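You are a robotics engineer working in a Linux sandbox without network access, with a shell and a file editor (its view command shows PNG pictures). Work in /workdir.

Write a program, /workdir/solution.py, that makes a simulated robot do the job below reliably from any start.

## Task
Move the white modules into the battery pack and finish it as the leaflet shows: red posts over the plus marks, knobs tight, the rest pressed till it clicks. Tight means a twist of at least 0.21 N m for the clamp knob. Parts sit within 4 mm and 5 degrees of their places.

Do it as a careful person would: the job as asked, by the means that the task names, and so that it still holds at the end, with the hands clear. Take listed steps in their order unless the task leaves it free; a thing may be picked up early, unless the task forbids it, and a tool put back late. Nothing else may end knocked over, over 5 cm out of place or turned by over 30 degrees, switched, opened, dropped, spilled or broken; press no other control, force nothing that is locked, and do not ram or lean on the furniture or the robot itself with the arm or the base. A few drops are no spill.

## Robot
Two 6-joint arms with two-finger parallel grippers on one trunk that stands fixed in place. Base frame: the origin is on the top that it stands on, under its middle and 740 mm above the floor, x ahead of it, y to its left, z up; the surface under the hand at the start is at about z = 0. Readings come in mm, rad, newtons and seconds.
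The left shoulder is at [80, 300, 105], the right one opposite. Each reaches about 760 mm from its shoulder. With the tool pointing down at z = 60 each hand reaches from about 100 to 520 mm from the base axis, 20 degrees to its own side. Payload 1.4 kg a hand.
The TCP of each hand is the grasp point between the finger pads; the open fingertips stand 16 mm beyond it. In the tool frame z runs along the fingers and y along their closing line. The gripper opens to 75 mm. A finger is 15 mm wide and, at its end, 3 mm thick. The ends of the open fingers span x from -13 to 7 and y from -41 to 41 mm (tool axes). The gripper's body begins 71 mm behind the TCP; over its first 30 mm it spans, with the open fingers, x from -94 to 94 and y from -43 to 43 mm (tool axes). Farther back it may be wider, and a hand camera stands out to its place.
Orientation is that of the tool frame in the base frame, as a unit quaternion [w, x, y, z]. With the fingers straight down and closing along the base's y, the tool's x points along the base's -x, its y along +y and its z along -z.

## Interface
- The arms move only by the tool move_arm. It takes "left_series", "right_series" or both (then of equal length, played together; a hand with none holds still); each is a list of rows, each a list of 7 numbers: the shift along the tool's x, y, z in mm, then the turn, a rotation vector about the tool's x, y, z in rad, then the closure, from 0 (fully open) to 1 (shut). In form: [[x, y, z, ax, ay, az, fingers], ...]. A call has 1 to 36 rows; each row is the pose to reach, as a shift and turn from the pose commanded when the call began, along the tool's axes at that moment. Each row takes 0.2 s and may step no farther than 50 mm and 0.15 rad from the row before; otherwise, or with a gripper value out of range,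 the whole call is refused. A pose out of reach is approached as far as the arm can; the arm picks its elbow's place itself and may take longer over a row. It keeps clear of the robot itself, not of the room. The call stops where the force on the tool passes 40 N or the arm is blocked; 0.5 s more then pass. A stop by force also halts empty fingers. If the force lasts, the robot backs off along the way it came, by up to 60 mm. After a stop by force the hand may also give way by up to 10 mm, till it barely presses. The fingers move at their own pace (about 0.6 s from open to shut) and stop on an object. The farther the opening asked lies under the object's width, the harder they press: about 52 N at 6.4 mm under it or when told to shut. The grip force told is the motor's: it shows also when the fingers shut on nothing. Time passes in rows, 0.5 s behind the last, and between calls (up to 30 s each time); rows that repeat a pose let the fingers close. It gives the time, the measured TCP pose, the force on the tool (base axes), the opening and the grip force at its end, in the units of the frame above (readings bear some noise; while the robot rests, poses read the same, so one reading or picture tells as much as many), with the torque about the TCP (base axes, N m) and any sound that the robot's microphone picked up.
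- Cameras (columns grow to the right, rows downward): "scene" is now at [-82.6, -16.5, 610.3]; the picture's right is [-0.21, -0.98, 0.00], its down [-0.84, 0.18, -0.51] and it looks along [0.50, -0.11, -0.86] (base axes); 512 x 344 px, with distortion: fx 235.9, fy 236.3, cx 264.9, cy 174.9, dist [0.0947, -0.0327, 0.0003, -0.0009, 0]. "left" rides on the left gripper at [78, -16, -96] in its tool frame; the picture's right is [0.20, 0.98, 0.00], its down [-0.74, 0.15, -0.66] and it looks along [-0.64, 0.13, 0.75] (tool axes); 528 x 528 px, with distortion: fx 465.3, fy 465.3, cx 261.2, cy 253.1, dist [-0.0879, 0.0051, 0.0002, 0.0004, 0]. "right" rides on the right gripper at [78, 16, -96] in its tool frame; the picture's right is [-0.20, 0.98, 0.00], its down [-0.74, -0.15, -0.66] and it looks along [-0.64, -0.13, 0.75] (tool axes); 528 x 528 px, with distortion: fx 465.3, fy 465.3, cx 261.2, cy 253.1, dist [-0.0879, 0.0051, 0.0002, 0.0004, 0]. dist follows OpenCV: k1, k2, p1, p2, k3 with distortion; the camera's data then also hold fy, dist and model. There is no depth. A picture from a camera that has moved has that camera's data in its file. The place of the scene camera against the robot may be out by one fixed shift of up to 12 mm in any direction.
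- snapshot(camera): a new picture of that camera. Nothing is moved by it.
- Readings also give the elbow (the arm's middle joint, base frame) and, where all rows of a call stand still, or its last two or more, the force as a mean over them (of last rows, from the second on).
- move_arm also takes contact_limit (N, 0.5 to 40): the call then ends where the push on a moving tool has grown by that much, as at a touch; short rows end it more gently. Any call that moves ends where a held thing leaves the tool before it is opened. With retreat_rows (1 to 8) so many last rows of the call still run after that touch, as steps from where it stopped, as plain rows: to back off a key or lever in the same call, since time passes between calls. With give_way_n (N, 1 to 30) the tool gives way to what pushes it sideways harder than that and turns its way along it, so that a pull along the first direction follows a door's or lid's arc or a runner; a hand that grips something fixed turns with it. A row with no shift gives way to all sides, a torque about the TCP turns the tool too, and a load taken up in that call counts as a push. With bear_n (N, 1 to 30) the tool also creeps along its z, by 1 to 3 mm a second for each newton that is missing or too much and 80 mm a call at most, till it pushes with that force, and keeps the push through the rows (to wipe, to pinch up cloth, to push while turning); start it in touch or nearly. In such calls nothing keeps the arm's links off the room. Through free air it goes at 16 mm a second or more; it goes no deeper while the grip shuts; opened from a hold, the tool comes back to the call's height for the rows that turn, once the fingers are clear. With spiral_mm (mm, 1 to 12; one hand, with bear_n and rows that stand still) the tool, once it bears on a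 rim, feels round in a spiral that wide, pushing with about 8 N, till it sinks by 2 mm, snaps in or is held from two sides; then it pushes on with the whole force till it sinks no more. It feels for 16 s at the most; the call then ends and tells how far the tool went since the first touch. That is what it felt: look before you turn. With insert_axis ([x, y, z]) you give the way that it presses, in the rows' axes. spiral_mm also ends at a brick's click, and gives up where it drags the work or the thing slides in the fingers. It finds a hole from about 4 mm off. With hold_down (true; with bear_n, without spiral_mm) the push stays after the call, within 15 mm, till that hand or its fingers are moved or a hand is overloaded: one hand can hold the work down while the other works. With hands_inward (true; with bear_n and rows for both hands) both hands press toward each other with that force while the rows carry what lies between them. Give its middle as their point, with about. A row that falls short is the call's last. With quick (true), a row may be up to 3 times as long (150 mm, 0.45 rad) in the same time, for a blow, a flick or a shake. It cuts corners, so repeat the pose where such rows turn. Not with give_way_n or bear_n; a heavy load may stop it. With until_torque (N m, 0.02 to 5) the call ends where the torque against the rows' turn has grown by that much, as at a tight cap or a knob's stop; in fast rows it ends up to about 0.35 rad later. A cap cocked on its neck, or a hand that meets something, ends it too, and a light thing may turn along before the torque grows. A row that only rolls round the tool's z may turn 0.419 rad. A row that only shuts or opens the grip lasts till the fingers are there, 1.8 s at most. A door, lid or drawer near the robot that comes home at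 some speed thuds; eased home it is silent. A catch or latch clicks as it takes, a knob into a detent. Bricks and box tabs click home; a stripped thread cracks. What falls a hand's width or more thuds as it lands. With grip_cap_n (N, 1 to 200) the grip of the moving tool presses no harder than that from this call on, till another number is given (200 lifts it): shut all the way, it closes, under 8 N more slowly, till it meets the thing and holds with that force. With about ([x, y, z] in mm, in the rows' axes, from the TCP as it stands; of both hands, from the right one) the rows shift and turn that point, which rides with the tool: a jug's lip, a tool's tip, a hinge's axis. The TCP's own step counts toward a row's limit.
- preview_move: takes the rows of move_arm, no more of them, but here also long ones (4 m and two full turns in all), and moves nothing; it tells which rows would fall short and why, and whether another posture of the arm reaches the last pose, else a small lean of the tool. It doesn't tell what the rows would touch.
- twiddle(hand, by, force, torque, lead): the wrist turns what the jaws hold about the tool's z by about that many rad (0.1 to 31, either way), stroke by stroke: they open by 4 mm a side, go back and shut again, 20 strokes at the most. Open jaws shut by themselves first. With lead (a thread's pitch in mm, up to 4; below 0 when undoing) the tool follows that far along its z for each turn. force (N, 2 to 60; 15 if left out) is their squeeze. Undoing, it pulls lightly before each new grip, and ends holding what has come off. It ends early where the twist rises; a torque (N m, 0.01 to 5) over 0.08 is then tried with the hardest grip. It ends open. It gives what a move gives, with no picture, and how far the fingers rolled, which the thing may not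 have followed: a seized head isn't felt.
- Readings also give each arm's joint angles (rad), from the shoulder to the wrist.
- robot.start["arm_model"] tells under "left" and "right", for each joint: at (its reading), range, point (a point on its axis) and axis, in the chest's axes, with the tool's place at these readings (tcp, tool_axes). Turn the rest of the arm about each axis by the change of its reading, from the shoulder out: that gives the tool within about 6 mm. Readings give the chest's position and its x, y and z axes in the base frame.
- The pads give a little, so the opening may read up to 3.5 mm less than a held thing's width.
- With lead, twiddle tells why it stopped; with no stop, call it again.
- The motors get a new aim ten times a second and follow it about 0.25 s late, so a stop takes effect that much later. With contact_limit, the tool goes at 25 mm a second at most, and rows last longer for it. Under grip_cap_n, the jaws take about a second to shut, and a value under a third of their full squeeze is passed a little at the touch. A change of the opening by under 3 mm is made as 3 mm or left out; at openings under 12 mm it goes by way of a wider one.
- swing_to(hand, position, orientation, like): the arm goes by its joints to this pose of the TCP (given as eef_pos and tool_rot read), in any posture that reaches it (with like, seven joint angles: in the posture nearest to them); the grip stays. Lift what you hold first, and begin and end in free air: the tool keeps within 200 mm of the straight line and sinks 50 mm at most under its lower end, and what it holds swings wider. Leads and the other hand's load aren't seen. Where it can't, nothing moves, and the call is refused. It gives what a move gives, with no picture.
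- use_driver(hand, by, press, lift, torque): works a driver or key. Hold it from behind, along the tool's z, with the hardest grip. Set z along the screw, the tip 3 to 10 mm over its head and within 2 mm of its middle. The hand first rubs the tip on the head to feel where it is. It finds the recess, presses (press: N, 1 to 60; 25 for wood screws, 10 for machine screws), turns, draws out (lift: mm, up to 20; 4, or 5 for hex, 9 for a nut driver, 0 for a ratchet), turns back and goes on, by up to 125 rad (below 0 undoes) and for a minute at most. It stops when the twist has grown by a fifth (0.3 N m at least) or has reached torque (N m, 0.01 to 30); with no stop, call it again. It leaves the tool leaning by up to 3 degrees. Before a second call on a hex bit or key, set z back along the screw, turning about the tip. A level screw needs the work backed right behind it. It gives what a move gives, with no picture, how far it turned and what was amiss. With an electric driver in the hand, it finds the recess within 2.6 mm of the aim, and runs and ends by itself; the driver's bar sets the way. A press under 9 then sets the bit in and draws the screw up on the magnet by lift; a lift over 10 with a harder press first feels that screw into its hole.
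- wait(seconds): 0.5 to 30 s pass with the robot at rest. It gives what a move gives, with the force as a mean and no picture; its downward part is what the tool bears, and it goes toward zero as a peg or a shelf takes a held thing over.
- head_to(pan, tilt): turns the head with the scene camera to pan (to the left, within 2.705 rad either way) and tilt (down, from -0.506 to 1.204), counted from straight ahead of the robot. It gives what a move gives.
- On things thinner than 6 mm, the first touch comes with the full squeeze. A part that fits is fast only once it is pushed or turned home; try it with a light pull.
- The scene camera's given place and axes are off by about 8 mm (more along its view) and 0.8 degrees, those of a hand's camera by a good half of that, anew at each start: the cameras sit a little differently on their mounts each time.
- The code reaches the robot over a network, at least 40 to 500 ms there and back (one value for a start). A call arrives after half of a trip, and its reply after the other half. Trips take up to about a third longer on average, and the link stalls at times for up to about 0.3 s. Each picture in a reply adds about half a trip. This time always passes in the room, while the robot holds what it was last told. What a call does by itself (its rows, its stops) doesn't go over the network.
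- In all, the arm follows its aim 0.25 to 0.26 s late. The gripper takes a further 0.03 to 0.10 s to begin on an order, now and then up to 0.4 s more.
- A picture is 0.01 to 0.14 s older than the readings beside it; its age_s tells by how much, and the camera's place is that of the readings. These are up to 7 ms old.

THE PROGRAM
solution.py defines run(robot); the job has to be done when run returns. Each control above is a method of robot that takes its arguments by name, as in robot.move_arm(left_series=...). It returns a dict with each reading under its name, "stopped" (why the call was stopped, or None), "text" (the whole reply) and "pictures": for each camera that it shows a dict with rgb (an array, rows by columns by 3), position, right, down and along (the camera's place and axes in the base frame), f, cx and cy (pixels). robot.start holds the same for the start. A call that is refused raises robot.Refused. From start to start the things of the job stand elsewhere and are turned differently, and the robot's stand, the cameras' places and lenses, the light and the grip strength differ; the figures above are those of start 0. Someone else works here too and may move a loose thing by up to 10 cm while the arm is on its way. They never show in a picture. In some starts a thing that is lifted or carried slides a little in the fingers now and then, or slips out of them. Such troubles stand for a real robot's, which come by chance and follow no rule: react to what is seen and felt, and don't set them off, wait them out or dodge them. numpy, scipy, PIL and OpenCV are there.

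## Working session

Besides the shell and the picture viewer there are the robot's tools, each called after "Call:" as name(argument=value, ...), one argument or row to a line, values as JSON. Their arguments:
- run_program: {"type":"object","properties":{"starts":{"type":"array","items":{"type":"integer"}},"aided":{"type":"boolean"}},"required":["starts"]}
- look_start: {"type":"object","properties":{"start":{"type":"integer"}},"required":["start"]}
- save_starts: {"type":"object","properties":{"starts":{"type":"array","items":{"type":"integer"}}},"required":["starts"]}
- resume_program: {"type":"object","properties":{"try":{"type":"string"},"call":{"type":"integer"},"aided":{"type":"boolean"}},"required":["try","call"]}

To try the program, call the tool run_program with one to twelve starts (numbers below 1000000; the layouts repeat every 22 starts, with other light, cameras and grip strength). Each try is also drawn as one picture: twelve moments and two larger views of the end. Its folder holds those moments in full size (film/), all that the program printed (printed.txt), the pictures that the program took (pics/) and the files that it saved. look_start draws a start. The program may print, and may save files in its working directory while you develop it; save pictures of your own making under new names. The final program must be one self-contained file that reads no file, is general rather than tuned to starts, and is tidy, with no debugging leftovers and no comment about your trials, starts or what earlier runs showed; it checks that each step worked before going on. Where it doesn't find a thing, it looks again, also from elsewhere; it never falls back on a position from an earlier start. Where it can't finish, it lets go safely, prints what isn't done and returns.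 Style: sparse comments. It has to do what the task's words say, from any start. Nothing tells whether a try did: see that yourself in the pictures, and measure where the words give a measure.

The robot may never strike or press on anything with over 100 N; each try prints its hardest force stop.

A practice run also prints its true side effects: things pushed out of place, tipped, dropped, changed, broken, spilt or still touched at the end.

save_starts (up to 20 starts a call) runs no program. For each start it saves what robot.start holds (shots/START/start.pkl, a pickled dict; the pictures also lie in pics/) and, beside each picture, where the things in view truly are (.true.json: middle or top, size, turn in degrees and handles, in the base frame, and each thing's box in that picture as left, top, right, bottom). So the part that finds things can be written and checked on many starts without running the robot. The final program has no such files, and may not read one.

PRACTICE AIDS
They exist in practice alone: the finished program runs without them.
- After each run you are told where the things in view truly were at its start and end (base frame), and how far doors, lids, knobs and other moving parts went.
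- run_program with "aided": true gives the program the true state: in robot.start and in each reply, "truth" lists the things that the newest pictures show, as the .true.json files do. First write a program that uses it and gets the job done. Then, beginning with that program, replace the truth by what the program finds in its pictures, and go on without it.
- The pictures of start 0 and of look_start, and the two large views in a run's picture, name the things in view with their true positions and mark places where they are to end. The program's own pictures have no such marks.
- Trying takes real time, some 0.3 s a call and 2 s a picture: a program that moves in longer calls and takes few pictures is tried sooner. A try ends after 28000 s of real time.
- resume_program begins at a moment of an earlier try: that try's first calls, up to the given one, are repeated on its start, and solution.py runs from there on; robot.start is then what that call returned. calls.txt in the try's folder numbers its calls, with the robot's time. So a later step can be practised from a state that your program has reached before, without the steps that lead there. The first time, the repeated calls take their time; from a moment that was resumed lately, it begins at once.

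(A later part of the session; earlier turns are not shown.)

```bash
cd /workdir && cat src/d_view.py src/e_world.py
```

```text
# Pictures, and the edges that a shape shows in them.

TABLE_RGB = np.array([94.0, 125.0, 155.0])


def lookup(img, uv):
    uv = np.asarray(uv, np.float32)
    grid = uv.reshape(-1, 2)
    pad = -len(grid) % 256
    grid = np.vstack([grid, np.zeros((pad + 256 * (not len(grid)), 2), np.float32)]).reshape(-1, 256, 2)
    out = cv2.remap(img, grid, None, cv2.INTER_LINEAR, borderMode=cv2.BORDER_REPLICATE)
    return out.reshape(-1, *img.shape[2:])[:uv.size // 2].reshape(*uv.shape[:-1], *img.shape[2:])


def table_colour(rgb):
    """The median colour of the blue top and the share of the picture that it fills."""
    c = rgb[::4, ::4].reshape(-1, 3).astype(float) + 10
    u, v = np.log(c[:, 0] / c[:, 1]), np.log(c[:, 2] / c[:, 1])
    blue = (v - u > 0.3) & (u > -0.75) & (u < -0.08) & (v > 0.05) & (c[:, 1] > 55)
    return (np.median(c[blue], axis=0) - 10, blue.mean()) if blue.sum() > 50 else (TABLE_RGB, 0.0)


class View:
    def __init__(self, picture, table=None):
        rgb = np.ascontiguousarray(picture["rgb"], np.uint8)
        self.h, self.w = rgb.shape[:2]
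        self.f = np.array([picture["f"], picture.get("fy", picture["f"])], float)
        self.c = np.array([picture["cx"], picture["cy"]], float)
        self.K = np.array([[self.f[0], 0, self.c[0]], [0, self.f[1], self.c[1]], [0, 0, 1]])
        dist = np.asarray(picture.get("dist", np.zeros(5)), float)
        mx, my = cv2.initUndistortRectifyMap(self.K, dist, None, self.K, (self.w, self.h), cv2.CV_32FC1)
        self.valid = ((mx > 1) & (my > 1) & (mx < self.w - 2) & (my < self.h - 2)).astype(np.float32)
        self.valid[[0, 1, -2, -1]] = self.valid[:, [0, 1, -2, -1]] = 0
        gain = (TABLE_RGB / (table_colour(rgb)[0] if table is None else table)).astype(np.float32)
        self.rgb = cv2.remap(rgb.astype(np.float32), mx, my, cv2.INTER_CUBIC, borderMode=cv2.BORDER_REPLICATE) * gain
        c = np.maximum(cv2.GaussianBlur(self.rgb, (0, 0), 0.6), 0) + 10
        u, v = np.log(c[..., 0] / c[..., 1]), np.log(c[..., 2] / c[..., 1])
        burnt = cv2.remap(rgb.min(2), mx, my, cv2.INTER_LINEAR) > 235
        self.glare = 0.7 * (cv2.remap(rgb[..., :2].min(2), mx, my, cv2.INTER_LINEAR) > 225).astype(np.float32)
        self.hue, self.sat = np.degrees(np.arctan2(v, u)), np.where(burnt, 0, np.hypot(u, v))
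        self.light = np.log(c.mean(2) / (TABLE_RGB.mean() + 10))
        axes = np.column_stack([picture["right"], picture["down"], picture["along"]])
        left, _, right = np.linalg.svd(axes)
        self.told = pose(picture["position"], left @ right)
        self.maps = {}

    def like(self, colour):
        """How well each pixel fits a colour, from 0 to 1."""
        colour = COLOUR_NAMES[colour] if not isinstance(colour, str) else colour
        if colour not in self.maps:
            hue, spread, s0, s1, l0, l1 = COLOURS[colour]
            s1 = s1 + 0.5 * np.clip(0.7 - np.exp(self.light), 0, 0.25) * (colour == "dark")
            off = np.maximum(np.abs((self.hue - hue + 180) % 360 - 180) - spread, 0) / 7
            pale = np.maximum(np.maximum(s0 - self.sat, self.sat - s1), 0) / (0.035 + 0.15 * s0)
            dim = np.maximum(np.maximum(math.log(l0 + 0.01) - self.light, self.light - math.log(l1)), 0) / 0.18
            self.maps[colour] = np.exp(-0.5 * (off ** 2 + pale ** 2 + dim ** 2)).astype(np.float32)
        return self.maps[colour]

    def likes(self, colours, uv):
        out = np.ones(uv.shape[:-1], np.float32)
        for c in np.unique(colours):
            if c != ANY:
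                out[colours == c] = lookup(np.maximum(self.like(c), self.glare) if c in METALS else self.like(c), uv[colours == c])
        return out

    def project(self, P):
        return P[..., :2] / np.maximum(P[..., 2:], 1.0) * self.f + self.c

    def rays(self, uv):
        uv = np.asarray(uv, float)
        return np.concatenate([(uv - self.c) / self.f, np.ones(uv.shape[:-1] + (1,))], -1)

    def on_level(self, camera, uv, z):
        d = self.rays(uv) @ camera[:3, :3].T
        return camera[:3, 3] + d * ((z - camera[2, 3]) / np.minimum(d[..., 2:], -0.02))


def cast(rays, camera, scene):
    """Inverse depth, colour and index of what rays (camera's frame) hit in scene, a list of (shape, pose)."""
    near = np.maximum(-(rays @ camera[2, :3]) / max(camera[2, 3], 1.0), 0)
    colour = np.where(near > 1 / 1100, TABLE, ANY)
    which = np.full(len(rays), -1)
    lengths = np.linalg.norm(rays, axis=1)
    for k, (shape, T) in enumerate(scene):
        M = inv(T) @ camera
        to = (shape.middle - M[:3, 3]) @ M[:3, :3]
        gap = to @ to - shape.radius ** 2
        rows = np.flatnonzero(rays @ to > math.sqrt(gap) * lengths) if gap > 0 else np.arange(len(rays))
        if len(rows):
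            w, solid = shape.cast(M[:3, 3], rays[rows] @ M[:3, :3].T)
            hit = w > near[rows]
            rows = rows[hit]
            near[rows], colour[rows], which[rows] = w[hit], shape.colours[solid[hit]], k
    return near, colour, which


class Edges:
    """Points on the edges that scene[index] shows, with their normals in the picture and the colours beside them."""

    def __init__(self, view, camera, scene, index, step=4.0, most=700, border=0):
        shape, T = scene[index]
        M = inv(camera) @ T
        front = shape.planes[:, :3] @ inv(M)[:3, 3] > shape.planes[:, 3]
        a, b, f1, f2, crease = shape.edges.T
        P = apply(M, shape.corners)
        ids = np.flatnonzero(((front[f1] != front[f2]) | (front[f1] & (crease > 0))) & (np.maximum(P[a, 2], P[b, 2]) > 30))
        A, B = P[a[ids]], P[b[ids]]
        za, zb = np.maximum(A[:, 2], 30), np.maximum(B[:, 2], 30)
        t0, t1 = (za - A[:, 2]) / (zb - A[:, 2] + 1e-9), 1 - (zb - B[:, 2]) / (za - B[:, 2] + 1e-9)
        count = np.linalg.norm(view.project(A + t1[:, None] * (B - A)) - view.project(A + t0[:, None] * (B - A)), axis=1) / step
        count = np.where(count > 0.35, np.clip(np.round(count), 1, 400), 0).astype(int)
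        k = np.repeat(np.arange(len(ids)), count)
        s = (np.arange(count.sum()) - (np.cumsum(count) - count)[k] + 0.5) / count[k]
        edge, t = ids[k], t0[k] + (t1 - t0)[k] * s * za[k] / (s * za[k] + (1 - s) * zb[k])
        along = P[b[edge]] - P[a[edge]]
        Q = P[a[edge]] + t[:, None] * along
        uv = view.project(Q)
        d = view.project(Q + 1e-3 * along) - uv
        normal = np.column_stack([-d[:, 1], d[:, 0]]) / (np.linalg.norm(d, axis=1, keepdims=True) + 1e-12)
        keep = (Q[:, 2] > 30) & (uv.min(1) > -border) & (uv[:, 0] < view.w + border) & (uv[:, 1] < view.h + border)
        keep = np.flatnonzero(keep if border else keep & (lookup(view.valid, uv) > 0.99))
        edge, t, Q, uv, normal = edge[keep], t[keep], Q[keep], uv[keep], normal[keep]

        reach = np.array([0, -0.7, 0.7, -2.2, 2.2])[:, None, None]
        near, colour, which = (v.reshape(5, -1) for v in cast(view.rays(uv + reach * normal).reshape(-1, 3), camera, scene))
        own = 1 / Q[:, 2]
        kink = np.abs(near[1] + near[2] - 2 * own) * view.f[0] / (0.7 * own)
        keep = (near[0] < 1 / (Q[:, 2] - 0.3)) & ((which[1] == index) | (which[2] == index))
        keep &= (near[3:].max(0) < 1 / (Q[:, 2] - 4)) | np.all((which[3:] == index) | (near[3:] < own), axis=0)
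        keep &= (colour[1] != colour[2]) | (kink > 0.5)
        keep &= (colour[3] != colour[4]) | (colour[1] == colour[2])
        keep &= (colour[1] == colour[3]) & (colour[2] == colour[4])
        keep = np.flatnonzero(keep)
        self.thinned = max(1.0, len(keep) / most)
        keep = keep[(np.arange(min(most, len(keep))) * self.thinned).astype(int)]
        self.edge, self.t, self.uv, self.normal = edge[keep], t[keep], uv[keep], normal[keep]
        self.points = apply(inv(M), Q[keep])
        self.left, self.right = colour[3, keep], colour[4, keep]
        self.telling = self.left != self.right
        self.length = step * self.thinned

    def __len__(self):
        return len(self.t)

    def search(self, view, reach, keep=3):
        """The likeliest places of each edge along its normal, and how well they fit."""
        s = np.arange(-reach - 3, reach + 3.1, 0.5)
        line = self.uv[:, None] + s[None, :, None] * self.normal[:, None]
        aside = 1.2 * self.normal[:, None, ::-1] * (1, -1)
        rgb = (lookup(view.rgb, line) + lookup(view.rgb, line + aside) + lookup(view.rgb, line - aside)) / 3
        grad = np.linalg.norm(rgb[:, 7:-1 - 2] + rgb[:, 6:-2 - 2] - rgb[:, 4:-4 - 2] - rgb[:, 3:-5 - 2], axis=2) / 3
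        line, s = line[:, 5:-5], s[6:-6]
        level = rgb[:, 6:-6].mean(2)
        before, here, after = grad[:, :-2], grad[:, 1:-1], grad[:, 2:]
        line = line[:, 1:-1]
        off = 2.5 * self.normal[:, None]
        score = (view.likes(self.left, line - off) + 0.02) * (view.likes(self.right, line + off) + 0.02)
        rising = np.sign(rgb[:, 8:-4].sum(2) - rgb[:, 4:-8].sum(2))
        score[rising * (SHADE[self.right] - SHADE[self.left])[:, None] == -2] = 0
        floor = (2.5 + 0.04 * level) ** 2
        score = score * here ** 2 / (here ** 2 + floor * np.where(self.telling, 4, 1)[:, None])
        score *= (here >= before) & (here > after) & (lookup(view.valid, line) > 0.99)
        place = s + 0.25 * np.clip((after - before) / np.maximum(2 * here - before - after, 1e-6), -1, 1)
        best = np.argsort(-score, axis=1)[:, :keep]
        self.found, self.score = np.take_along_axis(place, best, 1), np.take_along_axis(score, best, 1)
        self.score[~self.telling] *= 0.5
        return self

    def errors(self, view, M, sigma):
        """The points in the camera's frame at pose M, how far each lies off its found edge, and its weight."""
        Q = apply(M, self.points)
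        r = self.found - np.sum((view.project(Q) - self.uv) * self.normal, axis=1)[:, None]
        w = self.score * np.exp(-0.5 * (r / sigma) ** 2)
        total = w.sum(1)
        return Q, (w * r).sum(1) / (total + 1e-9), total / (total + 0.15)

    def jacobian(self, view, Q, about=0.0):
        """Derivatives of the errors by a shift and a turn of the points, in the camera's frame."""
        g = self.normal * view.f / Q[:, 2:]
        g = np.column_stack([g, -np.sum(g * Q[:, :2], axis=1) / Q[:, 2]])
        return np.hstack([g, np.cross(Q - about, g)])

    def agreement(self, view, uv, gap=2.5):
        """How well the colours beside the edges fit if these stand at uv (edges by guesses by 2), for each guess."""
        k = self.telling
        off = gap * self.normal[k][:, None]
        fit = view.likes(self.left[k], uv[k] - off) * view.likes(self.right[k], uv[k] + off)
        swapped = view.likes(self.left[k], uv[k] + off) * view.likes(self.right[k], uv[k] - off)
        inside = lookup(view.valid, uv[k])
        return ((fit - 0.7 * swapped * fit) * inside).sum(0) / (0.5 * inside.sum(0) + 0.5 * k.sum() + 1e-6)


# What is believed about the arms' errors, the cameras and the things: one Kalman filter.

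TOLD_MOUNT = {"left": pose((78.3, -16.15, -95.4), rot((-0.5997, -0.4876, 1.3035))),
              "right": pose((78.1, 16.2, -97.9), rot((-0.5147, -0.6328, 1.6893)))}
OFFSET, FLEX, PLAY, BASE, SLACK, MOUNT = (slice(6 * k, 6 * k + 6) for k in range(6))
ARM_MEAN = np.concatenate([np.zeros(6), np.array([0, 0.04, -0.04, 0.42, 0.55, 0]) * DEG,
                           np.array([-0.18, -0.05, 0, -0.07, -0.13, -0.09]) * DEG, spread((0, 0, -1.3), (0, -1, 0)), np.zeros(12)])
ARM_SD = np.concatenate([np.array([0.7, 0.7, 0.7, 2.4, 1.6, 3.2]) * DEG, np.array([0, 0.05, 0.06, 0.15, 0.15, 0]) * DEG,
                         np.full(6, 0.06 * DEG), spread((9, 4, 2.5), (0.4, 0.5, 0)), spread(0.35, 0.09), spread(3.5, 0.3)])
ON_TABLE = spread((60, 60, 0.15), (0.1, 0.1, 15))
LYING = spread((60, 60, 0.8), (2.5, 2.5, 15))


class Thing:
    def __init__(self, kind, T, at):
        self.kind, self.shape, self.T, self.at = kind, kind.shape, T, at
        self.hand, self.width = None, 0.0
        self.loose, self.setbacks = kind.mass > 0, 0

    def __repr__(self):
        return self.kind.name


class Posture:
    """An arm as it is read: its joints, the way each moved last, the finger gap and the force that it exerts."""

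    def __init__(self, hand):
        self.hand, self.q, self.way, self.gap, self.push = hand, np.zeros(6), np.zeros(6), 75.0, np.zeros(6)
        self.held = None
        self.seen_at = None

    def weight(self, frames):
        torque = own_weight(frames)
        if self.held:
            centre = apply(frames[-1] @ self.held.T, self.held.shape.middle)
            torque = torque + torque_of(frames, centre, np.array([0, 0, -9.81 * self.held.kind.mass]))
        return torque


class World:
    def __init__(self):
        self.arms = {hand: Posture(hand) for hand in HANDS}
        self.at = {"left": slice(0, 36), "right": slice(36, 72), "scene": slice(72, 78)}
        self.x = np.concatenate([ARM_MEAN, ARM_MEAN, np.zeros(6)])
        self.x[self.at["right"]][MOUNT][2] = 2.5
        self.P = np.diag(np.concatenate([ARM_SD, ARM_SD, spread(10, 0.7)]) ** 2)
        self.head, self.things, self.spare = None, [], []
        self.rng = np.random.default_rng(0)

    def all(self, kind):
        return [thing for thing in self.things if thing.kind is kind]

    def add(self, kind, T, sd, like=None):
        if not self.spare:
            self.spare.append(slice(len(self.P), len(self.P) + 6))
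            self.P = np.pad(self.P, (0, 6))
        thing = Thing(kind, T, self.spare.pop())
        self.things.append(thing)
        self.define(thing, T, sd, like)
        return thing

    def remove(self, thing):
        self.things.remove(thing)
        self.spare.append(thing.at)

    def define(self, thing, T, sd, like=None):
        """Sets a thing's pose anew; like, a pose and its derivatives, is what it stands or hangs on."""
        thing.T = T
        J = np.zeros((6, len(self.P)))
        if like is not None:
            J[:, :like[1].shape[1]] = lever(T[:3, 3] - like[0][:3, 3]) @ like[1]
        JP = J @ self.P
        self.P[thing.at], self.P[:, thing.at] = JP, JP.T
        self.P[thing.at, thing.at] = JP @ J.T + np.diag(sd ** 2)

    def loosen(self, at, sd, arm=np.zeros(3)):
        self.P[at, at] += lever(arm) @ np.diag(sd ** 2) @ lever(arm).T

    def attach(self, thing, hand, grasp):
        """Hands a thing over to the fingers, which centre it and square it up as they shut."""
        (T, JT), (W, JW) = self.tool(hand, True), self.place(thing)
        kept = np.array([1, 0, 1, 0, 1, 0])
        off = kept * difference(inv(T) @ W @ grasp.T, np.eye(4))
        J = kept[:, None] * (both_turned(T).T @ (lever(T[:3, 3] - W[:3, 3]) @ JW - JT))
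        thing.hand, thing.width, thing.setbacks, self.arms[hand].held = hand, grasp.width, 0, thing
        self.define(thing, nudged(np.eye(4), off) @ inv(grasp.T), np.zeros(6), (np.eye(4), J))
        self.loosen(thing.at, spread((0.6, 0.4, 0.6), (0.7, 1.5, 0.7)), thing.T[:3, 3])

    def detach(self, thing, T, sd, like):
        self.arms[thing.hand].held, thing.hand = None, None
        self.define(thing, T, sd, like)

    def arm_pose(self, hand, q, way, derivatives=False):
        x, arm = self.x[self.at[hand]], self.arms[hand]
        weight = arm.weight(chain(hand, q)) - arm.push
        frames = chain(hand, q + x[OFFSET] + x[FLEX] * weight + x[PLAY] * way)
        foot = pose(arm_foot(hand))
        base = nudged(foot, x[BASE]) @ inv(foot)
        T = nudged(base @ frames[-1], x[SLACK])
        if not derivatives:
            return T
        J, joints = np.zeros((6, len(self.P))), both_turned(base) @ jacobian(frames)
        J[:, self.at[hand]][:, :30] = np.hstack([joints, joints * weight, joints * way, lever(T[:3, 3] - foot[:3, 3]), np.eye(6)])
        return T, J

    def tool(self, hand, derivatives=False):
        return self.arm_pose(hand, self.arms[hand].q, self.arms[hand].way, derivatives)

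    def joints_for(self, hand, T, way=np.zeros(6), near=None):
        """The readings at which the tool truly stands at T."""
        q = ik(hand, T)[0] if near is None else near
        for _ in range(3 if near is None else 2):
            q = ik(hand, T @ inv(self.arm_pose(hand, q, way)) @ fk(hand, q))[0]
        return q

    def riding(self, hand, local, at):
        T, J = self.tool(hand, True)
        J = lever(T[:3, :3] @ local[:3, 3]) @ J
        J[:, at] += both_turned(T)
        return T @ local, J

    def mount(self, hand):
        return nudged(TOLD_MOUNT[hand], self.x[self.at[hand]][MOUNT])

    def camera(self, eye):
        if eye in HANDS:
            return self.riding(eye, self.mount(eye), slice(self.at[eye].stop - 6, self.at[eye].stop))
        J = np.zeros((6, len(self.P)))
        J[:, self.at[eye]] = np.eye(6)
        return nudged(self.head, self.x[self.at[eye]]), J

    def place(self, thing):
        if thing.hand:
            return self.riding(thing.hand, thing.T, thing.at)
        J = np.zeros((6, len(self.P)))
        J[:, thing.at] = np.eye(6)
        return thing.T, J

    def where(self, thing):
        return self.tool(thing.hand) @ thing.T if thing.hand else thing.T

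    def robot_parts(self, eye=None):
        parts = [(TRUNK, np.eye(4))]
        for hand, arm in self.arms.items():
            parts.append((gripper_shape(round(arm.gap, 1)), self.tool(hand)))
            if hand != eye:
                parts += list(zip(LINKS, chain(hand, arm.q + self.x[self.at[hand]][OFFSET])))
        return parts

    def scene(self, eye):
        return [(thing.shape, self.where(thing)) for thing in self.things] + self.robot_parts(eye)

    def aim(self, eye, view):
        """Takes in where a camera stood for a picture."""
        if eye in HANDS:
            arm = self.arms[eye]
            arm.q = ik(eye, view.told @ inv(TOLD_MOUNT[eye]))[0]
            moved = 9.0 if arm.seen_at is None else np.abs(arm.q - arm.seen_at).max()
            keep, arm.seen_at = math.exp(-moved / 0.5 - 0.1 * (moved > 0.002)), arm.q
            at = slice(self.at[eye].start + SLACK.start, self.at[eye].start + SLACK.stop)
            self.x[at] *= keep
            self.P[at] *= keep
            self.P[:, at] *= keep
            self.loosen(at, ARM_SD[SLACK] * math.sqrt(1 - keep ** 2))
        else:
            if self.head is not None:
                self.loosen(self.at[eye], spread(8, 0.7) * angle_between(self.head, view.told))
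            self.head = view.told

    def state(self):
        return self.x.copy(), [thing.T for thing in self.things]

    def set_state(self, state, change=None):
        self.x = state[0].copy() if change is None else state[0] + change[:len(self.x)]
        for thing, T in zip(self.things, state[1]):
            thing.T = T if change is None else nudged(T, change[thing.at])

    def relative(self, eye, thing):
        """The pose of a thing (None: the eye's own gripper) in a camera's frame, and its derivatives."""
        C, JC = self.camera(eye)
        T, JT = self.place(thing) if thing else self.tool(eye, True)
        return C, inv(C) @ T, both_turned(C).T @ (JT - lever(T[:3, 3] - C[:3, 3]) @ JC)

    def sweep(self, view, edges, M, S):
        """The best change of pose M, of covariance S, by the colours beside the edges."""
        Q = apply(M, edges.points)
        values, vectors = np.linalg.eigh(S)
        L = vectors * np.sqrt(np.maximum(values, 0))
        moves = L[:3].T + np.cross(L[3:].T, (Q - M[:3, 3])[:, None])
        B = (moves[..., :2] - moves[..., 2:] * (Q[:, :2] / Q[:, 2:])[:, None]) * view.f / Q[:, None, 2:]
        values, vectors = np.linalg.eigh(np.einsum("nji,nki->jk", B, B) / len(B))
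        pixels = np.sqrt(np.maximum(values, 1e-9))
        if pixels.max() < 1.8 or edges.telling.sum() < 6:
            return np.zeros(6), min(pixels.max(), 6.0)
        B = np.einsum("nji,jk->nik", B, vectors).astype(np.float32)
        guesses = self.rng.normal(size=(int(np.clip(20 * np.prod(np.maximum(1, pixels / 2.5)), 150, 5000)), 6)) * 1.3
        guesses[0] = 0
        size = np.clip(0.12 * np.ptp(edges.uv, axis=0).min(), 1.5, 4.5)
        for gap, jitter in ((size, 3.0), (min(size, 3.0), 1.5), (min(size, 2.5), 0.0)):
            uv = edges.uv[:, None].astype(np.float32) + (B @ guesses.T.astype(np.float32)).transpose(0, 2, 1)
            best = guesses[np.argsort(0.004 * np.sum(guesses ** 2, axis=1) - edges.agreement(view, uv, gap))[:20]]
            guesses = np.vstack([best, np.repeat(best, 15, 0) + self.rng.normal(size=(300, 6)) * np.minimum(jitter / pixels, 0.5)])
        return L @ vectors @ best[0], 2.5

    def fit(self, eye, view, thing, near=None, least=0.45, gate=30.0):
        """Fits a thing's edges in a picture and takes the result in; gives the share that fit, None if too little shows."""
        start, change = self.state(), np.zeros(len(self.P))
        index = self.things.index(thing) if thing else len(self.things) + 1 + (eye == "right") * (1 + len(LINKS))
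        floor = np.diag((spread(0.12, 0.08) if eye in HANDS else spread(1.5, 0.8)) ** 2)
        C, M, H = self.relative(eye, thing)
        S = H @ self.P @ H.T + floor
        edges = Edges(view, C, self.scene(eye), index, step=5 if eye in HANDS else 2.5, most=220)
        if len(edges) < 8:
            return None
        searched = S
        if near is not None:
            N = both_turned(C).T @ np.diag(near ** -2.0) @ both_turned(C)
            searched = np.linalg.inv(np.linalg.inv(S) + N)
        offset, doubt = self.sweep(view, edges, M, searched)
        for sigma in (doubt, 1.2, 0.7) if doubt > 1.5 else (1.3, 0.7):
            pull = np.linalg.solve(S, offset)
            change = self.P @ H.T @ pull
            self.set_state(start, change)
            C, M, H = self.relative(eye, thing)
            S, base = H @ self.P @ H.T + floor, H @ change
            edges = Edges(view, C, self.scene(eye), index, step=3.5 if eye in HANDS else 2, most=500)
            if len(edges) < 8:
                self.set_state(start)
                return None
            edges.search(view, math.ceil(2 * sigma + 1.5))
            offset = base + floor @ pull
            for wide in (1.5, 1, 1):
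                moved = nudged(M, offset - base)
                Q, r, w = edges.errors(view, moved, wide * sigma)
                if thing is None:
                    w = w * (edges.points[:, 2] > -42) * edges.telling
                J = edges.jacobian(view, Q, moved[:3, 3])
                weighted = J.T * w * min(1, edges.length / 25) / (0.3 + 0.3 * sigma) ** 2
                A = weighted @ J
                offset = S @ np.linalg.solve(np.eye(6) + A @ S, A @ offset + weighted @ r)
        pull = np.linalg.solve(S, offset)
        counted = np.where(edges.telling, 1.0, 0.3) * (True if thing else edges.points[:, 2] > -42)
        share = float(counted @ w / (counted.sum() + 2))
        self.last_fit = dict(edges=edges, w=w, M=moved, surprise=float(pull @ offset), share=share)
        if share < least or pull @ offset > gate:
            self.set_state(start)
            return min(share, 0.99 * least)
        PH = self.P @ H.T
        self.set_state(start, PH @ pull)
        self.P -= PH @ np.linalg.solve(np.eye(6) + A @ S, A) @ PH.T
        self.P = (self.P + self.P.T) / 2
        return share
```

```bash
cd /workdir && cat src/f_find.py src/g_arm.py
```

```text
# Finding things in a picture by their colours.

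def rests_period(kind, rest):
    return kind.period if abs(rest[2, 2]) > 0.9 else 2 * math.pi


class Finder:
    def __init__(self, world, ground, eye, view):
        self.ground, self.eye, self.view = ground, eye, view
        self.lifts = {FRAME: (14, 0) if world.all(REST) else (14,), SPACER: (6, 0)}
        self.cell = 1 if eye == "scene" else 3
        columns, rows = np.meshgrid(np.arange(0, view.w, self.cell), np.arange(0, view.h, self.cell))
        self.uv = np.stack([columns, rows], -1).astype(np.float32)
        self.rays = view.rays(self.uv).reshape(-1, 3)
        self.camera = world.camera(eye)[0]
        self.near = np.zeros(columns.shape, np.float32)
        self.known = np.full(columns.shape, -1)
        self.cover(world.scene(eye))

    def cover(self, scene):
        near, colour, which = (v.reshape(self.near.shape) for v in cast(self.rays, self.camera, scene))
        hit = (which >= 0) & (near > self.near)
        self.near[hit], self.known[hit] = near[hit], colour[hit]

    def seeds(self, kind, most):
        """Middles of the patches of a kind's colour that nothing known accounts for."""
        view, level = self.view, apply(kind.rests[0], kind.anchor)[2]
        ground = view.on_level(self.camera, self.uv, level)
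        depth = (ground - self.camera[:3, 3]) @ self.camera[:3, 2]
        usable = self.ground.holds(ground) & (depth < (1200 if self.eye == "scene" else 620))
        taken = cv2.dilate((self.known >= 0).astype(np.uint8), np.ones((3, 3), np.uint8)) > 0
        like = (view.like(kind.colour) * view.valid)[::self.cell, ::self.cell] * usable * ~taken
        patch = min(kind.shape.radius * 0.35, 40) if kind not in (CHASSIS, MODULE) else 12
        size = patch * view.f[0] / np.median(depth[usable]) / self.cell if usable.any() else 1
        around = cv2.GaussianBlur(view.like(kind.colour)[::self.cell, ::self.cell].copy(), (0, 0), 3 * max(size, 1))
        like = cv2.GaussianBlur(like, (0, 0), max(size, 1)) - around * (kind.shape.radius < 60)
        reach = 2 * int(max(size, 1.5)) + 1
        rows, columns = np.nonzero((like >= cv2.dilate(like, np.ones((reach, reach), np.uint8))) & (like > 0.1))
        order = np.argsort(-like[rows, columns])[:most]
        return ground[rows[order], columns[order]]

    def match(self, kind, poses, slide):
        """The best of these poses, each shifted in the picture by up to slide (mm): its score and the pose."""
        view, camera, shape = self.view, self.camera, kind.shape
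        into = inv(camera)
        middle = apply(into @ poses[0], shape.middle)
        corners = np.vstack([apply(into @ T, shape.hull) for T in poses])
        if corners[:, 2].min() < 40:
            return -1.0, poses[0]
        uv = view.project(corners)
        step = max(shape.radius * view.f[0] / middle[2] / (30 if shape.radius > 100 else 17), 0.7)
        pad = int(slide * view.f[0] / middle[2] / step) + 1
        low, count = uv.min(0) - (3 + pad) * step, np.minimum(np.ptp(uv, axis=0) / step, 150).astype(int) + 7 + 2 * pad
        grid = low + step * np.stack(np.meshgrid(np.arange(count[0]), np.arange(count[1])), -1)
        hidden = lookup(self.near, grid / self.cell)
        shown = lookup(view.valid, grid) * (hidden < 1 / (middle[2] + 0.2 * shape.radius))
        table = lookup(view.like("table"), grid)
        inside = {c: shown * ((lookup(view.like(c), grid) if c != ANY else 0.7 - 0.7 * table) * 1.3 - 0.3 - 0.7 * table)
                  for c in np.unique(shape.colours)}
        main = np.bincount(shape.colours, [np.prod(np.sort(np.ptp(s.corners, axis=0))[1:]) for s in shape.solids]).argmax()
        around = shown * (hidden == 0) * (table - (lookup(view.like(main), grid) if main != ANY else 0))
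        inner = grid[pad:-pad, pad:-pad]
        rays, best = view.rays(inner).reshape(-1, 3), (-1.0, poses[0])
        for T in poses:
            M = inv(T) @ camera
            near, solid = (v.reshape(inner.shape[:2]) for v in shape.cast(M[:3, 3], rays @ M[:3, :3].T))
            body = near > 0
            ring = (cv2.dilate(body.astype(np.uint8), np.ones((5, 5), np.uint8)) > 0) & ~body
            total, weights = 0.0, 1e-6
            for evidence, mask in [(around, ring)] + [(inside[c], body & (shape.colours[solid] == c)) for c in inside]:
                if mask.any():
                    weight = math.sqrt(mask.sum())
                    total = total + cv2.matchTemplate(evidence.astype(np.float32), mask.astype(np.float32), cv2.TM_CCORR) / weight
                    weights += weight
            if body.any() and total.max() / weights > best[0]:
                shift = (np.array(np.unravel_index(total.argmax(), total.shape))[::-1] - pad) * step
                centre = apply(T, shape.middle)
                there = view.on_level(camera, view.project(apply(into, centre)) + shift, centre[2])
                best = (float(total.max() / weights), shifted(T, there - centre))
        return best

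    def guess(self, kind, seed, rest):
        period = rests_period(kind, rest)
        stride = min(0.3, 14 / kind.shape.radius)
        yaws = np.linspace(0, period, math.ceil(period / stride), endpoint=False)
        anchor = apply(rest, kind.anchor)
        poses = [flat(*seed[:2], yaw) @ pose((-anchor[0], -anchor[1], 0)) @ rest for yaw in yaws]
        score, T = self.match(kind, poses, 20 if kind in (CHASSIS, MODULE) else 0.7 * kind.shape.radius)
        if score > 0.1:
            centre = pose(apply(T, kind.shape.middle) * (1, 1, 0))
            turns = np.linspace(-1, 1, 7) * min(stride, period / 2) if period > 0.1 else [0]
            score, T = self.match(kind, [centre @ flat(0, 0, a) @ inv(centre) @ T for a in turns], 0.12 * kind.shape.radius)
        return score, T

    def leaflet(self):
        """The leaflet's pose by its lower edge: paper behind it, table before it and beside its ends."""
        def strip(x0, x1, y0, y1):
            return np.array([(x, y, 0) for x in np.linspace(x0, x1, 9) for y in (y0, y1)])

        view, into = self.view, inv(self.camera)
        taken = cv2.dilate((self.known >= 0).astype(np.float32), np.ones((3, 3), np.uint8))
        paper, table = view.like("paper") * view.valid * (1 - taken), np.maximum(view.like("table") * view.valid, 0.7 * taken)
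        parts = ((paper, strip(-200, 200, 5, 14)), (table, strip(-200, 200, -14, -7)), (table, strip(224, 250, -4, 12)),
                 (table, strip(-250, -224, -4, 12)), (paper, strip(170, 200, 5, 14)), (paper, strip(-200, -170, 5, 14)),
                 (1 - table, strip(-190, 190, 50, 110)))
        places = np.stack(np.meshgrid(np.arange(330, 740, 4), np.arange(-520, 521, 8), 0), -1).reshape(-1, 1, 3)
        best = (0.0, None)
        for yaw in np.arange(-0.5, 0.51, 0.04) - math.pi / 2:
            score, left = np.ones(len(places)), np.arange(len(places))
            for evidence, points in parts:
                uv = view.project(apply(into, places[left] + points @ rz(yaw).T))
                score[left] *= 0.15 + 0.85 * lookup(evidence, uv).mean(1)
                left = left[score[left] > max(best[0], 0.02)]
            if len(left):
                k = left[score[left].argmax()]
                best = (float(score[k]), flat(*places[k, 0, :2], yaw))
        return best

    def guesses(self, kind, least):
        if kind is LEAFLET:
            found = [self.leaflet()] if self.eye == "scene" else []
        else:
            rests = [shifted(rest, (0, 0, lift)) for rest in kind.rests for lift in self.lifts.get(kind, (0,))]
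            found = [self.guess(kind, seed, rest) for seed in self.seeds(kind, 6 + kind.count) for rest in rests]
        return [guess for guess in found if guess[0] > least]


class Ground:
    """Where the table has been seen, in cells of 10 mm."""

    def __init__(self):
        self.points = np.stack(np.meshgrid(np.arange(-150, 851, 10.0), np.arange(-950, 951, 10.0), 0.0), -1)[:, :, 0]
        self.table = np.zeros(self.points.shape[:2], bool)
        self.bare, self.outline = self.table.copy(), self.table.astype(np.uint8)

    def under(self, scene):
        mask = np.zeros(self.table.shape, np.uint8)
        for shape, T in scene:
            for solid in shape.solids if shape is TRUNK else [shape]:
                cells = (apply(T, solid.corners) - self.points[0, 0])[:, :2] / 10
                cv2.fillConvexPoly(mask, cv2.convexHull(np.round(cells).astype(np.int32)), 1)
        return mask

    def note(self, view, camera, scene):
        Q = apply(inv(camera), self.points)
        bare = (Q[..., 2] > 50) & (Q[..., 2] < 1200) & (lookup(view.like("table") * view.valid, view.project(Q)) > 0.6)
        self.bare |= bare
        self.table |= bare | (cv2.dilate(self.under(scene), np.ones((3, 3), np.uint8)) > 0)
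        cells = cv2.findNonZero(cv2.morphologyEx(self.table.astype(np.uint8), cv2.MORPH_OPEN, np.ones((5, 5), np.uint8)))
        if cells is not None:
            cv2.fillConvexPoly(self.outline, cv2.convexHull(cells), 1)

    def holds(self, P):
        return lookup(cv2.erode(self.outline, np.ones((3, 3), np.uint8)), (P - self.points[0, 0])[..., :2] / 10) > 0

    def near(self, point, reach):
        return np.exp(-np.sum((self.points - point)[..., :2] ** 2, axis=-1) / reach ** 2)

    def room(self, obstacles):
        free = cv2.morphologyEx(self.table.astype(np.uint8), cv2.MORPH_CLOSE, np.ones((2, 2), np.uint8)) & ~self.under(obstacles)
        return 10 * cv2.distanceTransform(free, cv2.DIST_L2, 5)

    def unexplained(self, scene):
        """For each cell, how much table about it has neither been seen bare nor lies by something known."""
        known = cv2.dilate(self.under(scene), np.ones((3, 3), np.uint8))
        open_cells = cv2.erode(self.outline, np.ones((5, 5), np.uint8)) & ~known & ~self.bare
        return cv2.GaussianBlur(open_cells.astype(np.float32), (0, 0), 3)


FITS = 0.38
LARGE = (CHASSIS, FRAME, MODULE, FULL_RACK)
SEARCH_ORDER = ((CHASSIS,), (FRAME, MODULE, FULL_RACK), (LEAFLET,), (LINK, PLUG, MONITOR, KNOB), (STAND,), (SPACER, RED_CAP, BLACK_CAP))


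class Eyes:
    def __init__(self, robot, world):
        self.robot, self.world, self.ground = robot, world, Ground()
        self.tables, self.leads = {eye: [] for eye in world.at}, []
        self.last_seen = {}

    def view_of(self, eye, picture):
        colour, share = table_colour(picture["rgb"])
        if share > 0.12:
            self.tables[eye].append(colour)
        view = View(picture, np.median(self.tables[eye], axis=0) if self.tables[eye] else colour)
        self.world.aim(eye, view)
        return view

    def take(self, eye):
        return self.view_of(eye, self.robot.snapshot(camera=eye)["pictures"][eye])

    def lose(self, thing):
        self.world.remove(thing)
        self.last_seen[thing.kind] = thing.T[:3, 3]
        self.ground.bare &= self.ground.near(thing.T[:3, 3], 170) < 0.37

    def lacks(self, kind):
        if kind in (FULL_RACK, SPACER) and bool(self.world.all(RACK)) != (kind is SPACER):
            return False
        return len(self.world.all(kind)) < kind.count

    def missing(self):
        return [kind for group in SEARCH_ORDER for kind in group if self.lacks(kind)]

    def shown(self, eye, view, thing):
        """The share of a thing that should show in a picture, and how much of that shows bare table instead."""
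        camera, T = self.world.camera(eye)[0], self.world.where(thing)
        Q = apply(inv(camera) @ T, thing.shape.hull)
        uv = view.project(Q)
        if Q[:, 2].max() < 30 or np.any(uv.max(0) < 0) or np.any(uv.min(0) > (view.w, view.h)):
            return 0.0, 0.0
        low, high = np.maximum(uv.min(0), -300), np.minimum(uv.max(0), 830)
        uv = np.stack(np.meshgrid(*np.linspace(low, high, 22).T), -1).reshape(-1, 2)
        uv = uv[cast(view.rays(uv), camera, [(thing.shape, T)])[2] == 0]
        if not len(uv):
            return 0.0, 0.0
        free = (cast(view.rays(uv), camera, self.world.scene(eye))[2] == self.world.things.index(thing)) * lookup(view.valid, uv)
        return float(free.mean()), float(free @ lookup(view.like("table"), uv) / (free.sum() + 1))

    def in_range(self, eye, things, farthest):
        camera, order = self.world.camera(eye)[0], []
        for thing in things:
            x, y, z = apply(inv(camera) @ self.world.where(thing), thing.shape.middle)
            if z < farthest + thing.shape.radius and max(abs(x), abs(y)) < (1.15 if eye == "scene" else 0.6) * z + 1.3 * thing.shape.radius:
                order.append(thing)
        return sorted(order, key=lambda t: KINDS.index(t.kind))

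    def track(self, eye, view, things, farthest=520):
        """Fits the things that are in range; gives those that fit."""
        return [t for t in self.in_range(eye, things, farthest) if (self.world.fit(eye, view, t, least=FITS) or 0) >= FITS]

    def look(self, eye, view=None):
        """Takes in a picture: known things are fitted, those that have gone are dropped, missing ones are sought."""
        view, world = view or self.take(eye), self.world
        farthest = 520 if eye in HANDS else 1100
        known = [t for t in world.things if t.kind is not LEAFLET and not t.hand]
        fitted = self.track(eye, view, known, farthest)
        for thing in self.in_range(eye, known, farthest):
            if thing not in fitted and thing.loose:
                share, bare = self.shown(eye, view, thing)
                if share > 0.5 and bare > 0.55:
                    self.lose(thing)
        self.ground.note(view, world.camera(eye)[0], [(t.shape, t.T) for t in world.things if not t.hand])
        return fitted + self.discover(eye, view)

    def discover(self, eye, view):
        finder, found = Finder(self.world, self.ground, eye, view) if self.missing() else None, []
        for group in SEARCH_ORDER:
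            guesses = [(*guess, kind) for kind in group if self.lacks(kind) for guess in finder.guesses(kind, 0.15)]
            for score, T, kind in sorted(guesses, key=lambda guess: -guess[0]):
                if self.lacks(kind) and (kind is LEAFLET or self.is_vacant(kind, T)):
                    plain = score > 0.25 if eye in HANDS or kind is LEAFLET else score > 0.42 and kind in LARGE
                    new = self.confirm(eye, view, kind, T) if plain else []
                    if new:
                        finder.cover([(thing.shape, thing.T) for thing in new])
                    elif kind is not LEAFLET:
                        self.leads.append((kind, T, score))
                    found += new
        return found

    def is_vacant(self, kind, T, overlap=10.0, without=None):
        others = [(t.shape, t.T) for t in self.world.things if not t.hand and t.kind is not LEAFLET and t is not without]
        centre = apply(T, kind.shape.middle)[None]
        return all(gap_between(kind.shape, T, shape, at, 1) > -overlap and shape.distance(apply(inv(at), centre), 1) > 0
                   for shape, at in others + [(TRUNK, np.eye(4))])

    def confirm(self, eye, view, kind, T):
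        """Adds a thing where its edges bear the guess out, with what belongs to it."""
        world = self.world
        thing = world.add(kind, T, LYING if kind in (MONITOR, PLUG) else ON_TABLE)
        if kind is LEAFLET:
            return [thing]
        least, shows = 0.5 if eye in HANDS else 0.35, self.shown(eye, view, thing)[0] > (0.4 if kind in LARGE else 0.6)
        if not shows or (world.fit(eye, view, thing, spread(3, 3), least) or 0) < least or not self.is_vacant(kind, thing.T, 4.5, thing):
            world.remove(thing)
            return []
        like, tight = world.place(thing), spread((1, 1, 0.1), (0.2, 0.2, 0.7))
        if kind is FULL_RACK:
            spacers = [world.add(SPACER, thing.T @ slot, tight, like) for slot in SLOTS]
            rack = world.add(RACK, thing.T, tight, world.place(thing))
            world.remove(thing)
            return spacers + [rack]
        if kind is FRAME and not world.all(REST):
            return [thing, world.add(REST, shifted(thing.T, (0, 0, -14)), 3 * tight, like)]
        return [thing]


# Driving an arm: its joints are soft and stick, so each is led by what it is expected to trail.

STIFFNESS = np.array([80.0, 80.0, 80.0, 10.0, 10.0, 10.0])
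LEAD = np.array([0.0, 0.0, 0.0, 0.6, 0.6, 0.5])
AIM_NOISE = spread(0.55, 0.115)
FULL_GAP = 75.0


class Trouble(Exception):
    pass


class NoWay(Trouble):
    pass


class Lag:
    """Learns how far each joint rests short of its command, by its load and the way it moved last."""

    def __init__(self):
        self.x = np.zeros((6, 6))
        self.x[:, 2] = np.array([0.45, 0.9, 1.1, 1.35, 1.05, 0.75]) * DEG
        self.x[1:3, 3] = 0.02 * DEG
        sd = np.column_stack([np.full(6, 0.25), 3 / STIFFNESS, [0.15, 0.35, 0.35, 0.35, 0.3, 0.25], 3 / STIFFNESS,
                              np.full(6, 0.1), np.full(6, 0.08)]) * DEG
        self.local = sd[:, 4:]
        self.P = np.array([np.diag(row ** 2) for row in sd])
        self.at = np.zeros(6)

    @staticmethod
    def terms(weight, way):
        return np.column_stack([np.ones(6), weight, way, way * np.abs(weight), np.ones(6), way])

    def expected(self, weight, way):
        return np.sum(self.x * self.terms(weight, way), axis=1)

    def learn(self, q, weight, way, lag, noise):
        keep, self.at = math.exp(-np.abs(q - self.at).max() / 0.6 - 0.02), q
        fade = np.array([1, 1, 1, 1, keep, keep])
        self.x *= fade
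        self.P *= np.outer(fade, fade)
        self.P[:, [4, 5], [4, 5]] += self.local ** 2 * (1 - keep ** 2)
        for j in np.flatnonzero(way):
            h = self.terms(weight, way)[j]
            gain, miss = self.P[j] @ h, lag[j] - h @ self.x[j]
            variance = h @ gain + noise[j]
            variance *= max(1.0, abs(miss) / (2 * math.sqrt(variance)))
            self.x[j] += gain * miss / variance
            self.P[j] -= np.outer(gain, gain) / variance


def within_limits(q):
    return np.clip(q, Q_LOW + (0.01, 0.01, 0.4, 0.01, 0.01, 0.01), Q_HIGH - 0.01)


def eased(count):
    t = np.arange(1, count + 1) / count
    return t * t * (3 - 2 * t)


def ways_along(path):
    """The way in which each joint is to be led in each row of a path, and how far it goes after its last turn."""
    way, extreme, turn, ways = np.zeros(6), path[0], path[0], []
    for q in list(path[2:]) + [path[-1]]:
        moved = q - extreme
        turning = (np.abs(moved) > 0.06 * DEG) & (np.sign(moved) != way)
        way, turn = np.where(turning, np.sign(moved), way), np.where(turning, extreme, turn)
        extreme = np.where(moved * way > 0, q, extreme)
        ways.append(way)
    return np.array(ways), np.where(turn == path[0], np.inf, np.abs(extreme - turn))


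class Arm:
    def __init__(self, robot, world, hand):
        self.robot, self.world, self.hand = robot, world, hand
        self.posture, self.lag = world.arms[hand], Lag()
        self.closure, self.push, self.push_at = 0.0, 0.0, np.zeros(3)
        self.sounds, self.other, self.adrift = [], None, False
        self.read(robot.start)
        self.command = self.reading

    def read(self, reply):
        self.reading = pose(reply[self.hand + "_eef_pos"], from_quat(reply[self.hand + "_tool_rot"]))
        self.posture.q = ik(self.hand, self.reading)[0]
        self.posture.gap = float(reply[self.hand + "_finger_gap"])
        self.torque = np.array(reply[self.hand + "_torque"], float)

    def call(self, name, **arguments):
        reply = getattr(self.robot, name)(**arguments)
        self.read(reply)
        self.other.read(reply)
        if reply.get("heard"):
            self.sounds.append(str(reply["heard"]))
        return reply

    def heard(self, *words):
        return any(word in sound for sound in self.sounds for word in words)

    @property
    def tool(self):
        return self.world.tool(self.hand)

    def anchor(self):
        """Makes the commanded pose a known one, after a call that has left it unknown."""
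        self.push, self.posture.push = 0.0, np.zeros(6)
        T = fk(self.hand, self.led(self.posture.q, np.zeros(6), 0.0)[0])
        self.command, self.adrift = T, False
        try:
            self.call("swing_to", hand=self.hand, position=T[:3, 3].tolist(), orientation=to_quat(T[:3, :3]),
                      like=joints_as_read(self.hand, self.posture.q))
        except self.robot.Refused:
            self.adrift = True

    def led(self, q, way, push):
        """The command under which the joints rest at q, pushing down with that force."""
        frames = chain(self.hand, q)
        own, weight = own_weight(frames), self.posture.weight(frames)
        exerted = torque_of(frames, apply(frames[-1], self.push_at), np.array([0, 0, -push]))
        return q + self.lag.expected(weight, way) + (exerted + own - weight) / STIFFNESS, weight, exerted

    def send(self, commands, **limits):
        """Gives True where one of the limits has ended the move."""
        poses = [self.command]
        for target in commands:
            T = fk(self.hand, within_limits(target))
            parts = int(max(np.linalg.norm(T[:3, 3] - poses[-1][:3, 3]) / 46, angle_between(T, poses[-1]) / 0.135)) + 1
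            poses += [blend(poses[-1], T, k / parts) for k in range(1, parts + 1)]
        for first in range(1, len(poses), 36):
            steps = [inv(self.command) @ T for T in poses[first:first + 36]]
            rows = [[*D[:3, 3].tolist(), *rotvec(D[:3, :3]).tolist(), self.closure] for D in steps]
            reply = self.call("move_arm", **{self.hand + "_series": rows}, **limits)
            self.command = poses[first:first + 36][-1]
            short = any("out of reach" in key for key in reply)
            if reply["stopped"] or short:
                self.anchor()
            if reply["stopped"] and limits:
                return True
            if reply["stopped"]:
                raise Trouble(f"the {self.hand} arm was stopped: {reply['stopped']}")
        return False

    def follow(self, path, push=0.0, touching=False, **limits):
        """Takes the joints through a path of readings, while the downward push goes over to that force."""
        count = max(len(path), math.ceil(abs(push - self.push) / 4))
        path = np.array([self.posture.q] + list(path) + [path[-1]] * (count - len(path) + 2))
        pushes = self.push + (push - self.push) * np.minimum(np.arange(1, len(path)) / count, 1)
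        ways, run = ways_along(path)
        commands = [self.led(q, way, force)[0] + LEAD * step
                    for q, way, force, step in zip(path[1:], ways, pushes, np.diff(path, axis=0))]
        resting, weight, exerted = self.led(path[-1], np.zeros(6), push)
        touching = touching or push or self.push
        self.push, self.posture.push = push, exerted
        if self.send(commands + ([] if push else [resting]), **limits):
            return True
        self.posture.way = np.where(ways[-1] != 0, ways[-1], self.posture.way)
        if not touching:
            if np.linalg.norm(fk(self.hand, within_limits(path[-1]))[:3, 3] - self.reading[:3, 3]) > 22:
                self.relax()
                raise Trouble(f"the {self.hand} arm is held up")
            LAGS.append((self.hand, self.posture.held and (self.posture.held.kind.name, apply(self.posture.held.T, self.posture.held.shape.middle)), path[-1], self.posture.q, ways[-1], run, self.led(path[-1], ways[-1], 0)[0], len(path))) #dbg
            inverse = np.linalg.pinv(jacobian(chain(self.hand, path[-1])))
            lag = self.lag.expected(weight, ways[-1]) + path[-1] - self.posture.q
            self.lag.learn(path[-1], weight, ways[-1] * (run > 0.5 * DEG), lag, inverse ** 2 @ AIM_NOISE ** 2 + (0.05 * DEG) ** 2)
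        return False

    def joints_for(self, T):
        return self.world.joints_for(self.hand, T, self.posture.way)

    def line(self, A, B, step=20.0):
        count = math.ceil(1.5 * max(np.linalg.norm(B[:3, 3] - A[:3, 3]) / step, angle_between(A, B) / 0.08))
        return [self.joints_for(blend(A, B, s)) for s in eased(max(count, 3))]

    def move(self, T, step=20.0, **how):
        return self.follow(self.line(self.tool, T, step), **how)

    def miss(self, T, points):
        """How far points that ride with the tool are from their places at pose T; height counts for less."""
        return float(np.linalg.norm((apply(self.tool, points) - apply(T, points)) * (1, 1, 0.5), axis=1).max())

    def settle(self, T, points, within, tries=5):
        for attempt in range(tries):
            if self.miss(T, points) < within * (1 + 0.15 * attempt):
                break
            self.move(T, 10)
        return self.miss(T, points)

    def relax(self):
        self.follow([self.posture.q], touching=True)

    def holds(self, width):
        return self.closure == 1 and -5 < self.posture.gap - width < 4.5

    def grip(self, gap):
        self.closure = float(np.clip(1 - gap / FULL_GAP, 0, 1))
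        reply = self.call("move_arm", **{self.hand + "_series": [[0.0] * 6 + [self.closure]]})
        if reply["stopped"]:
            self.anchor()
```

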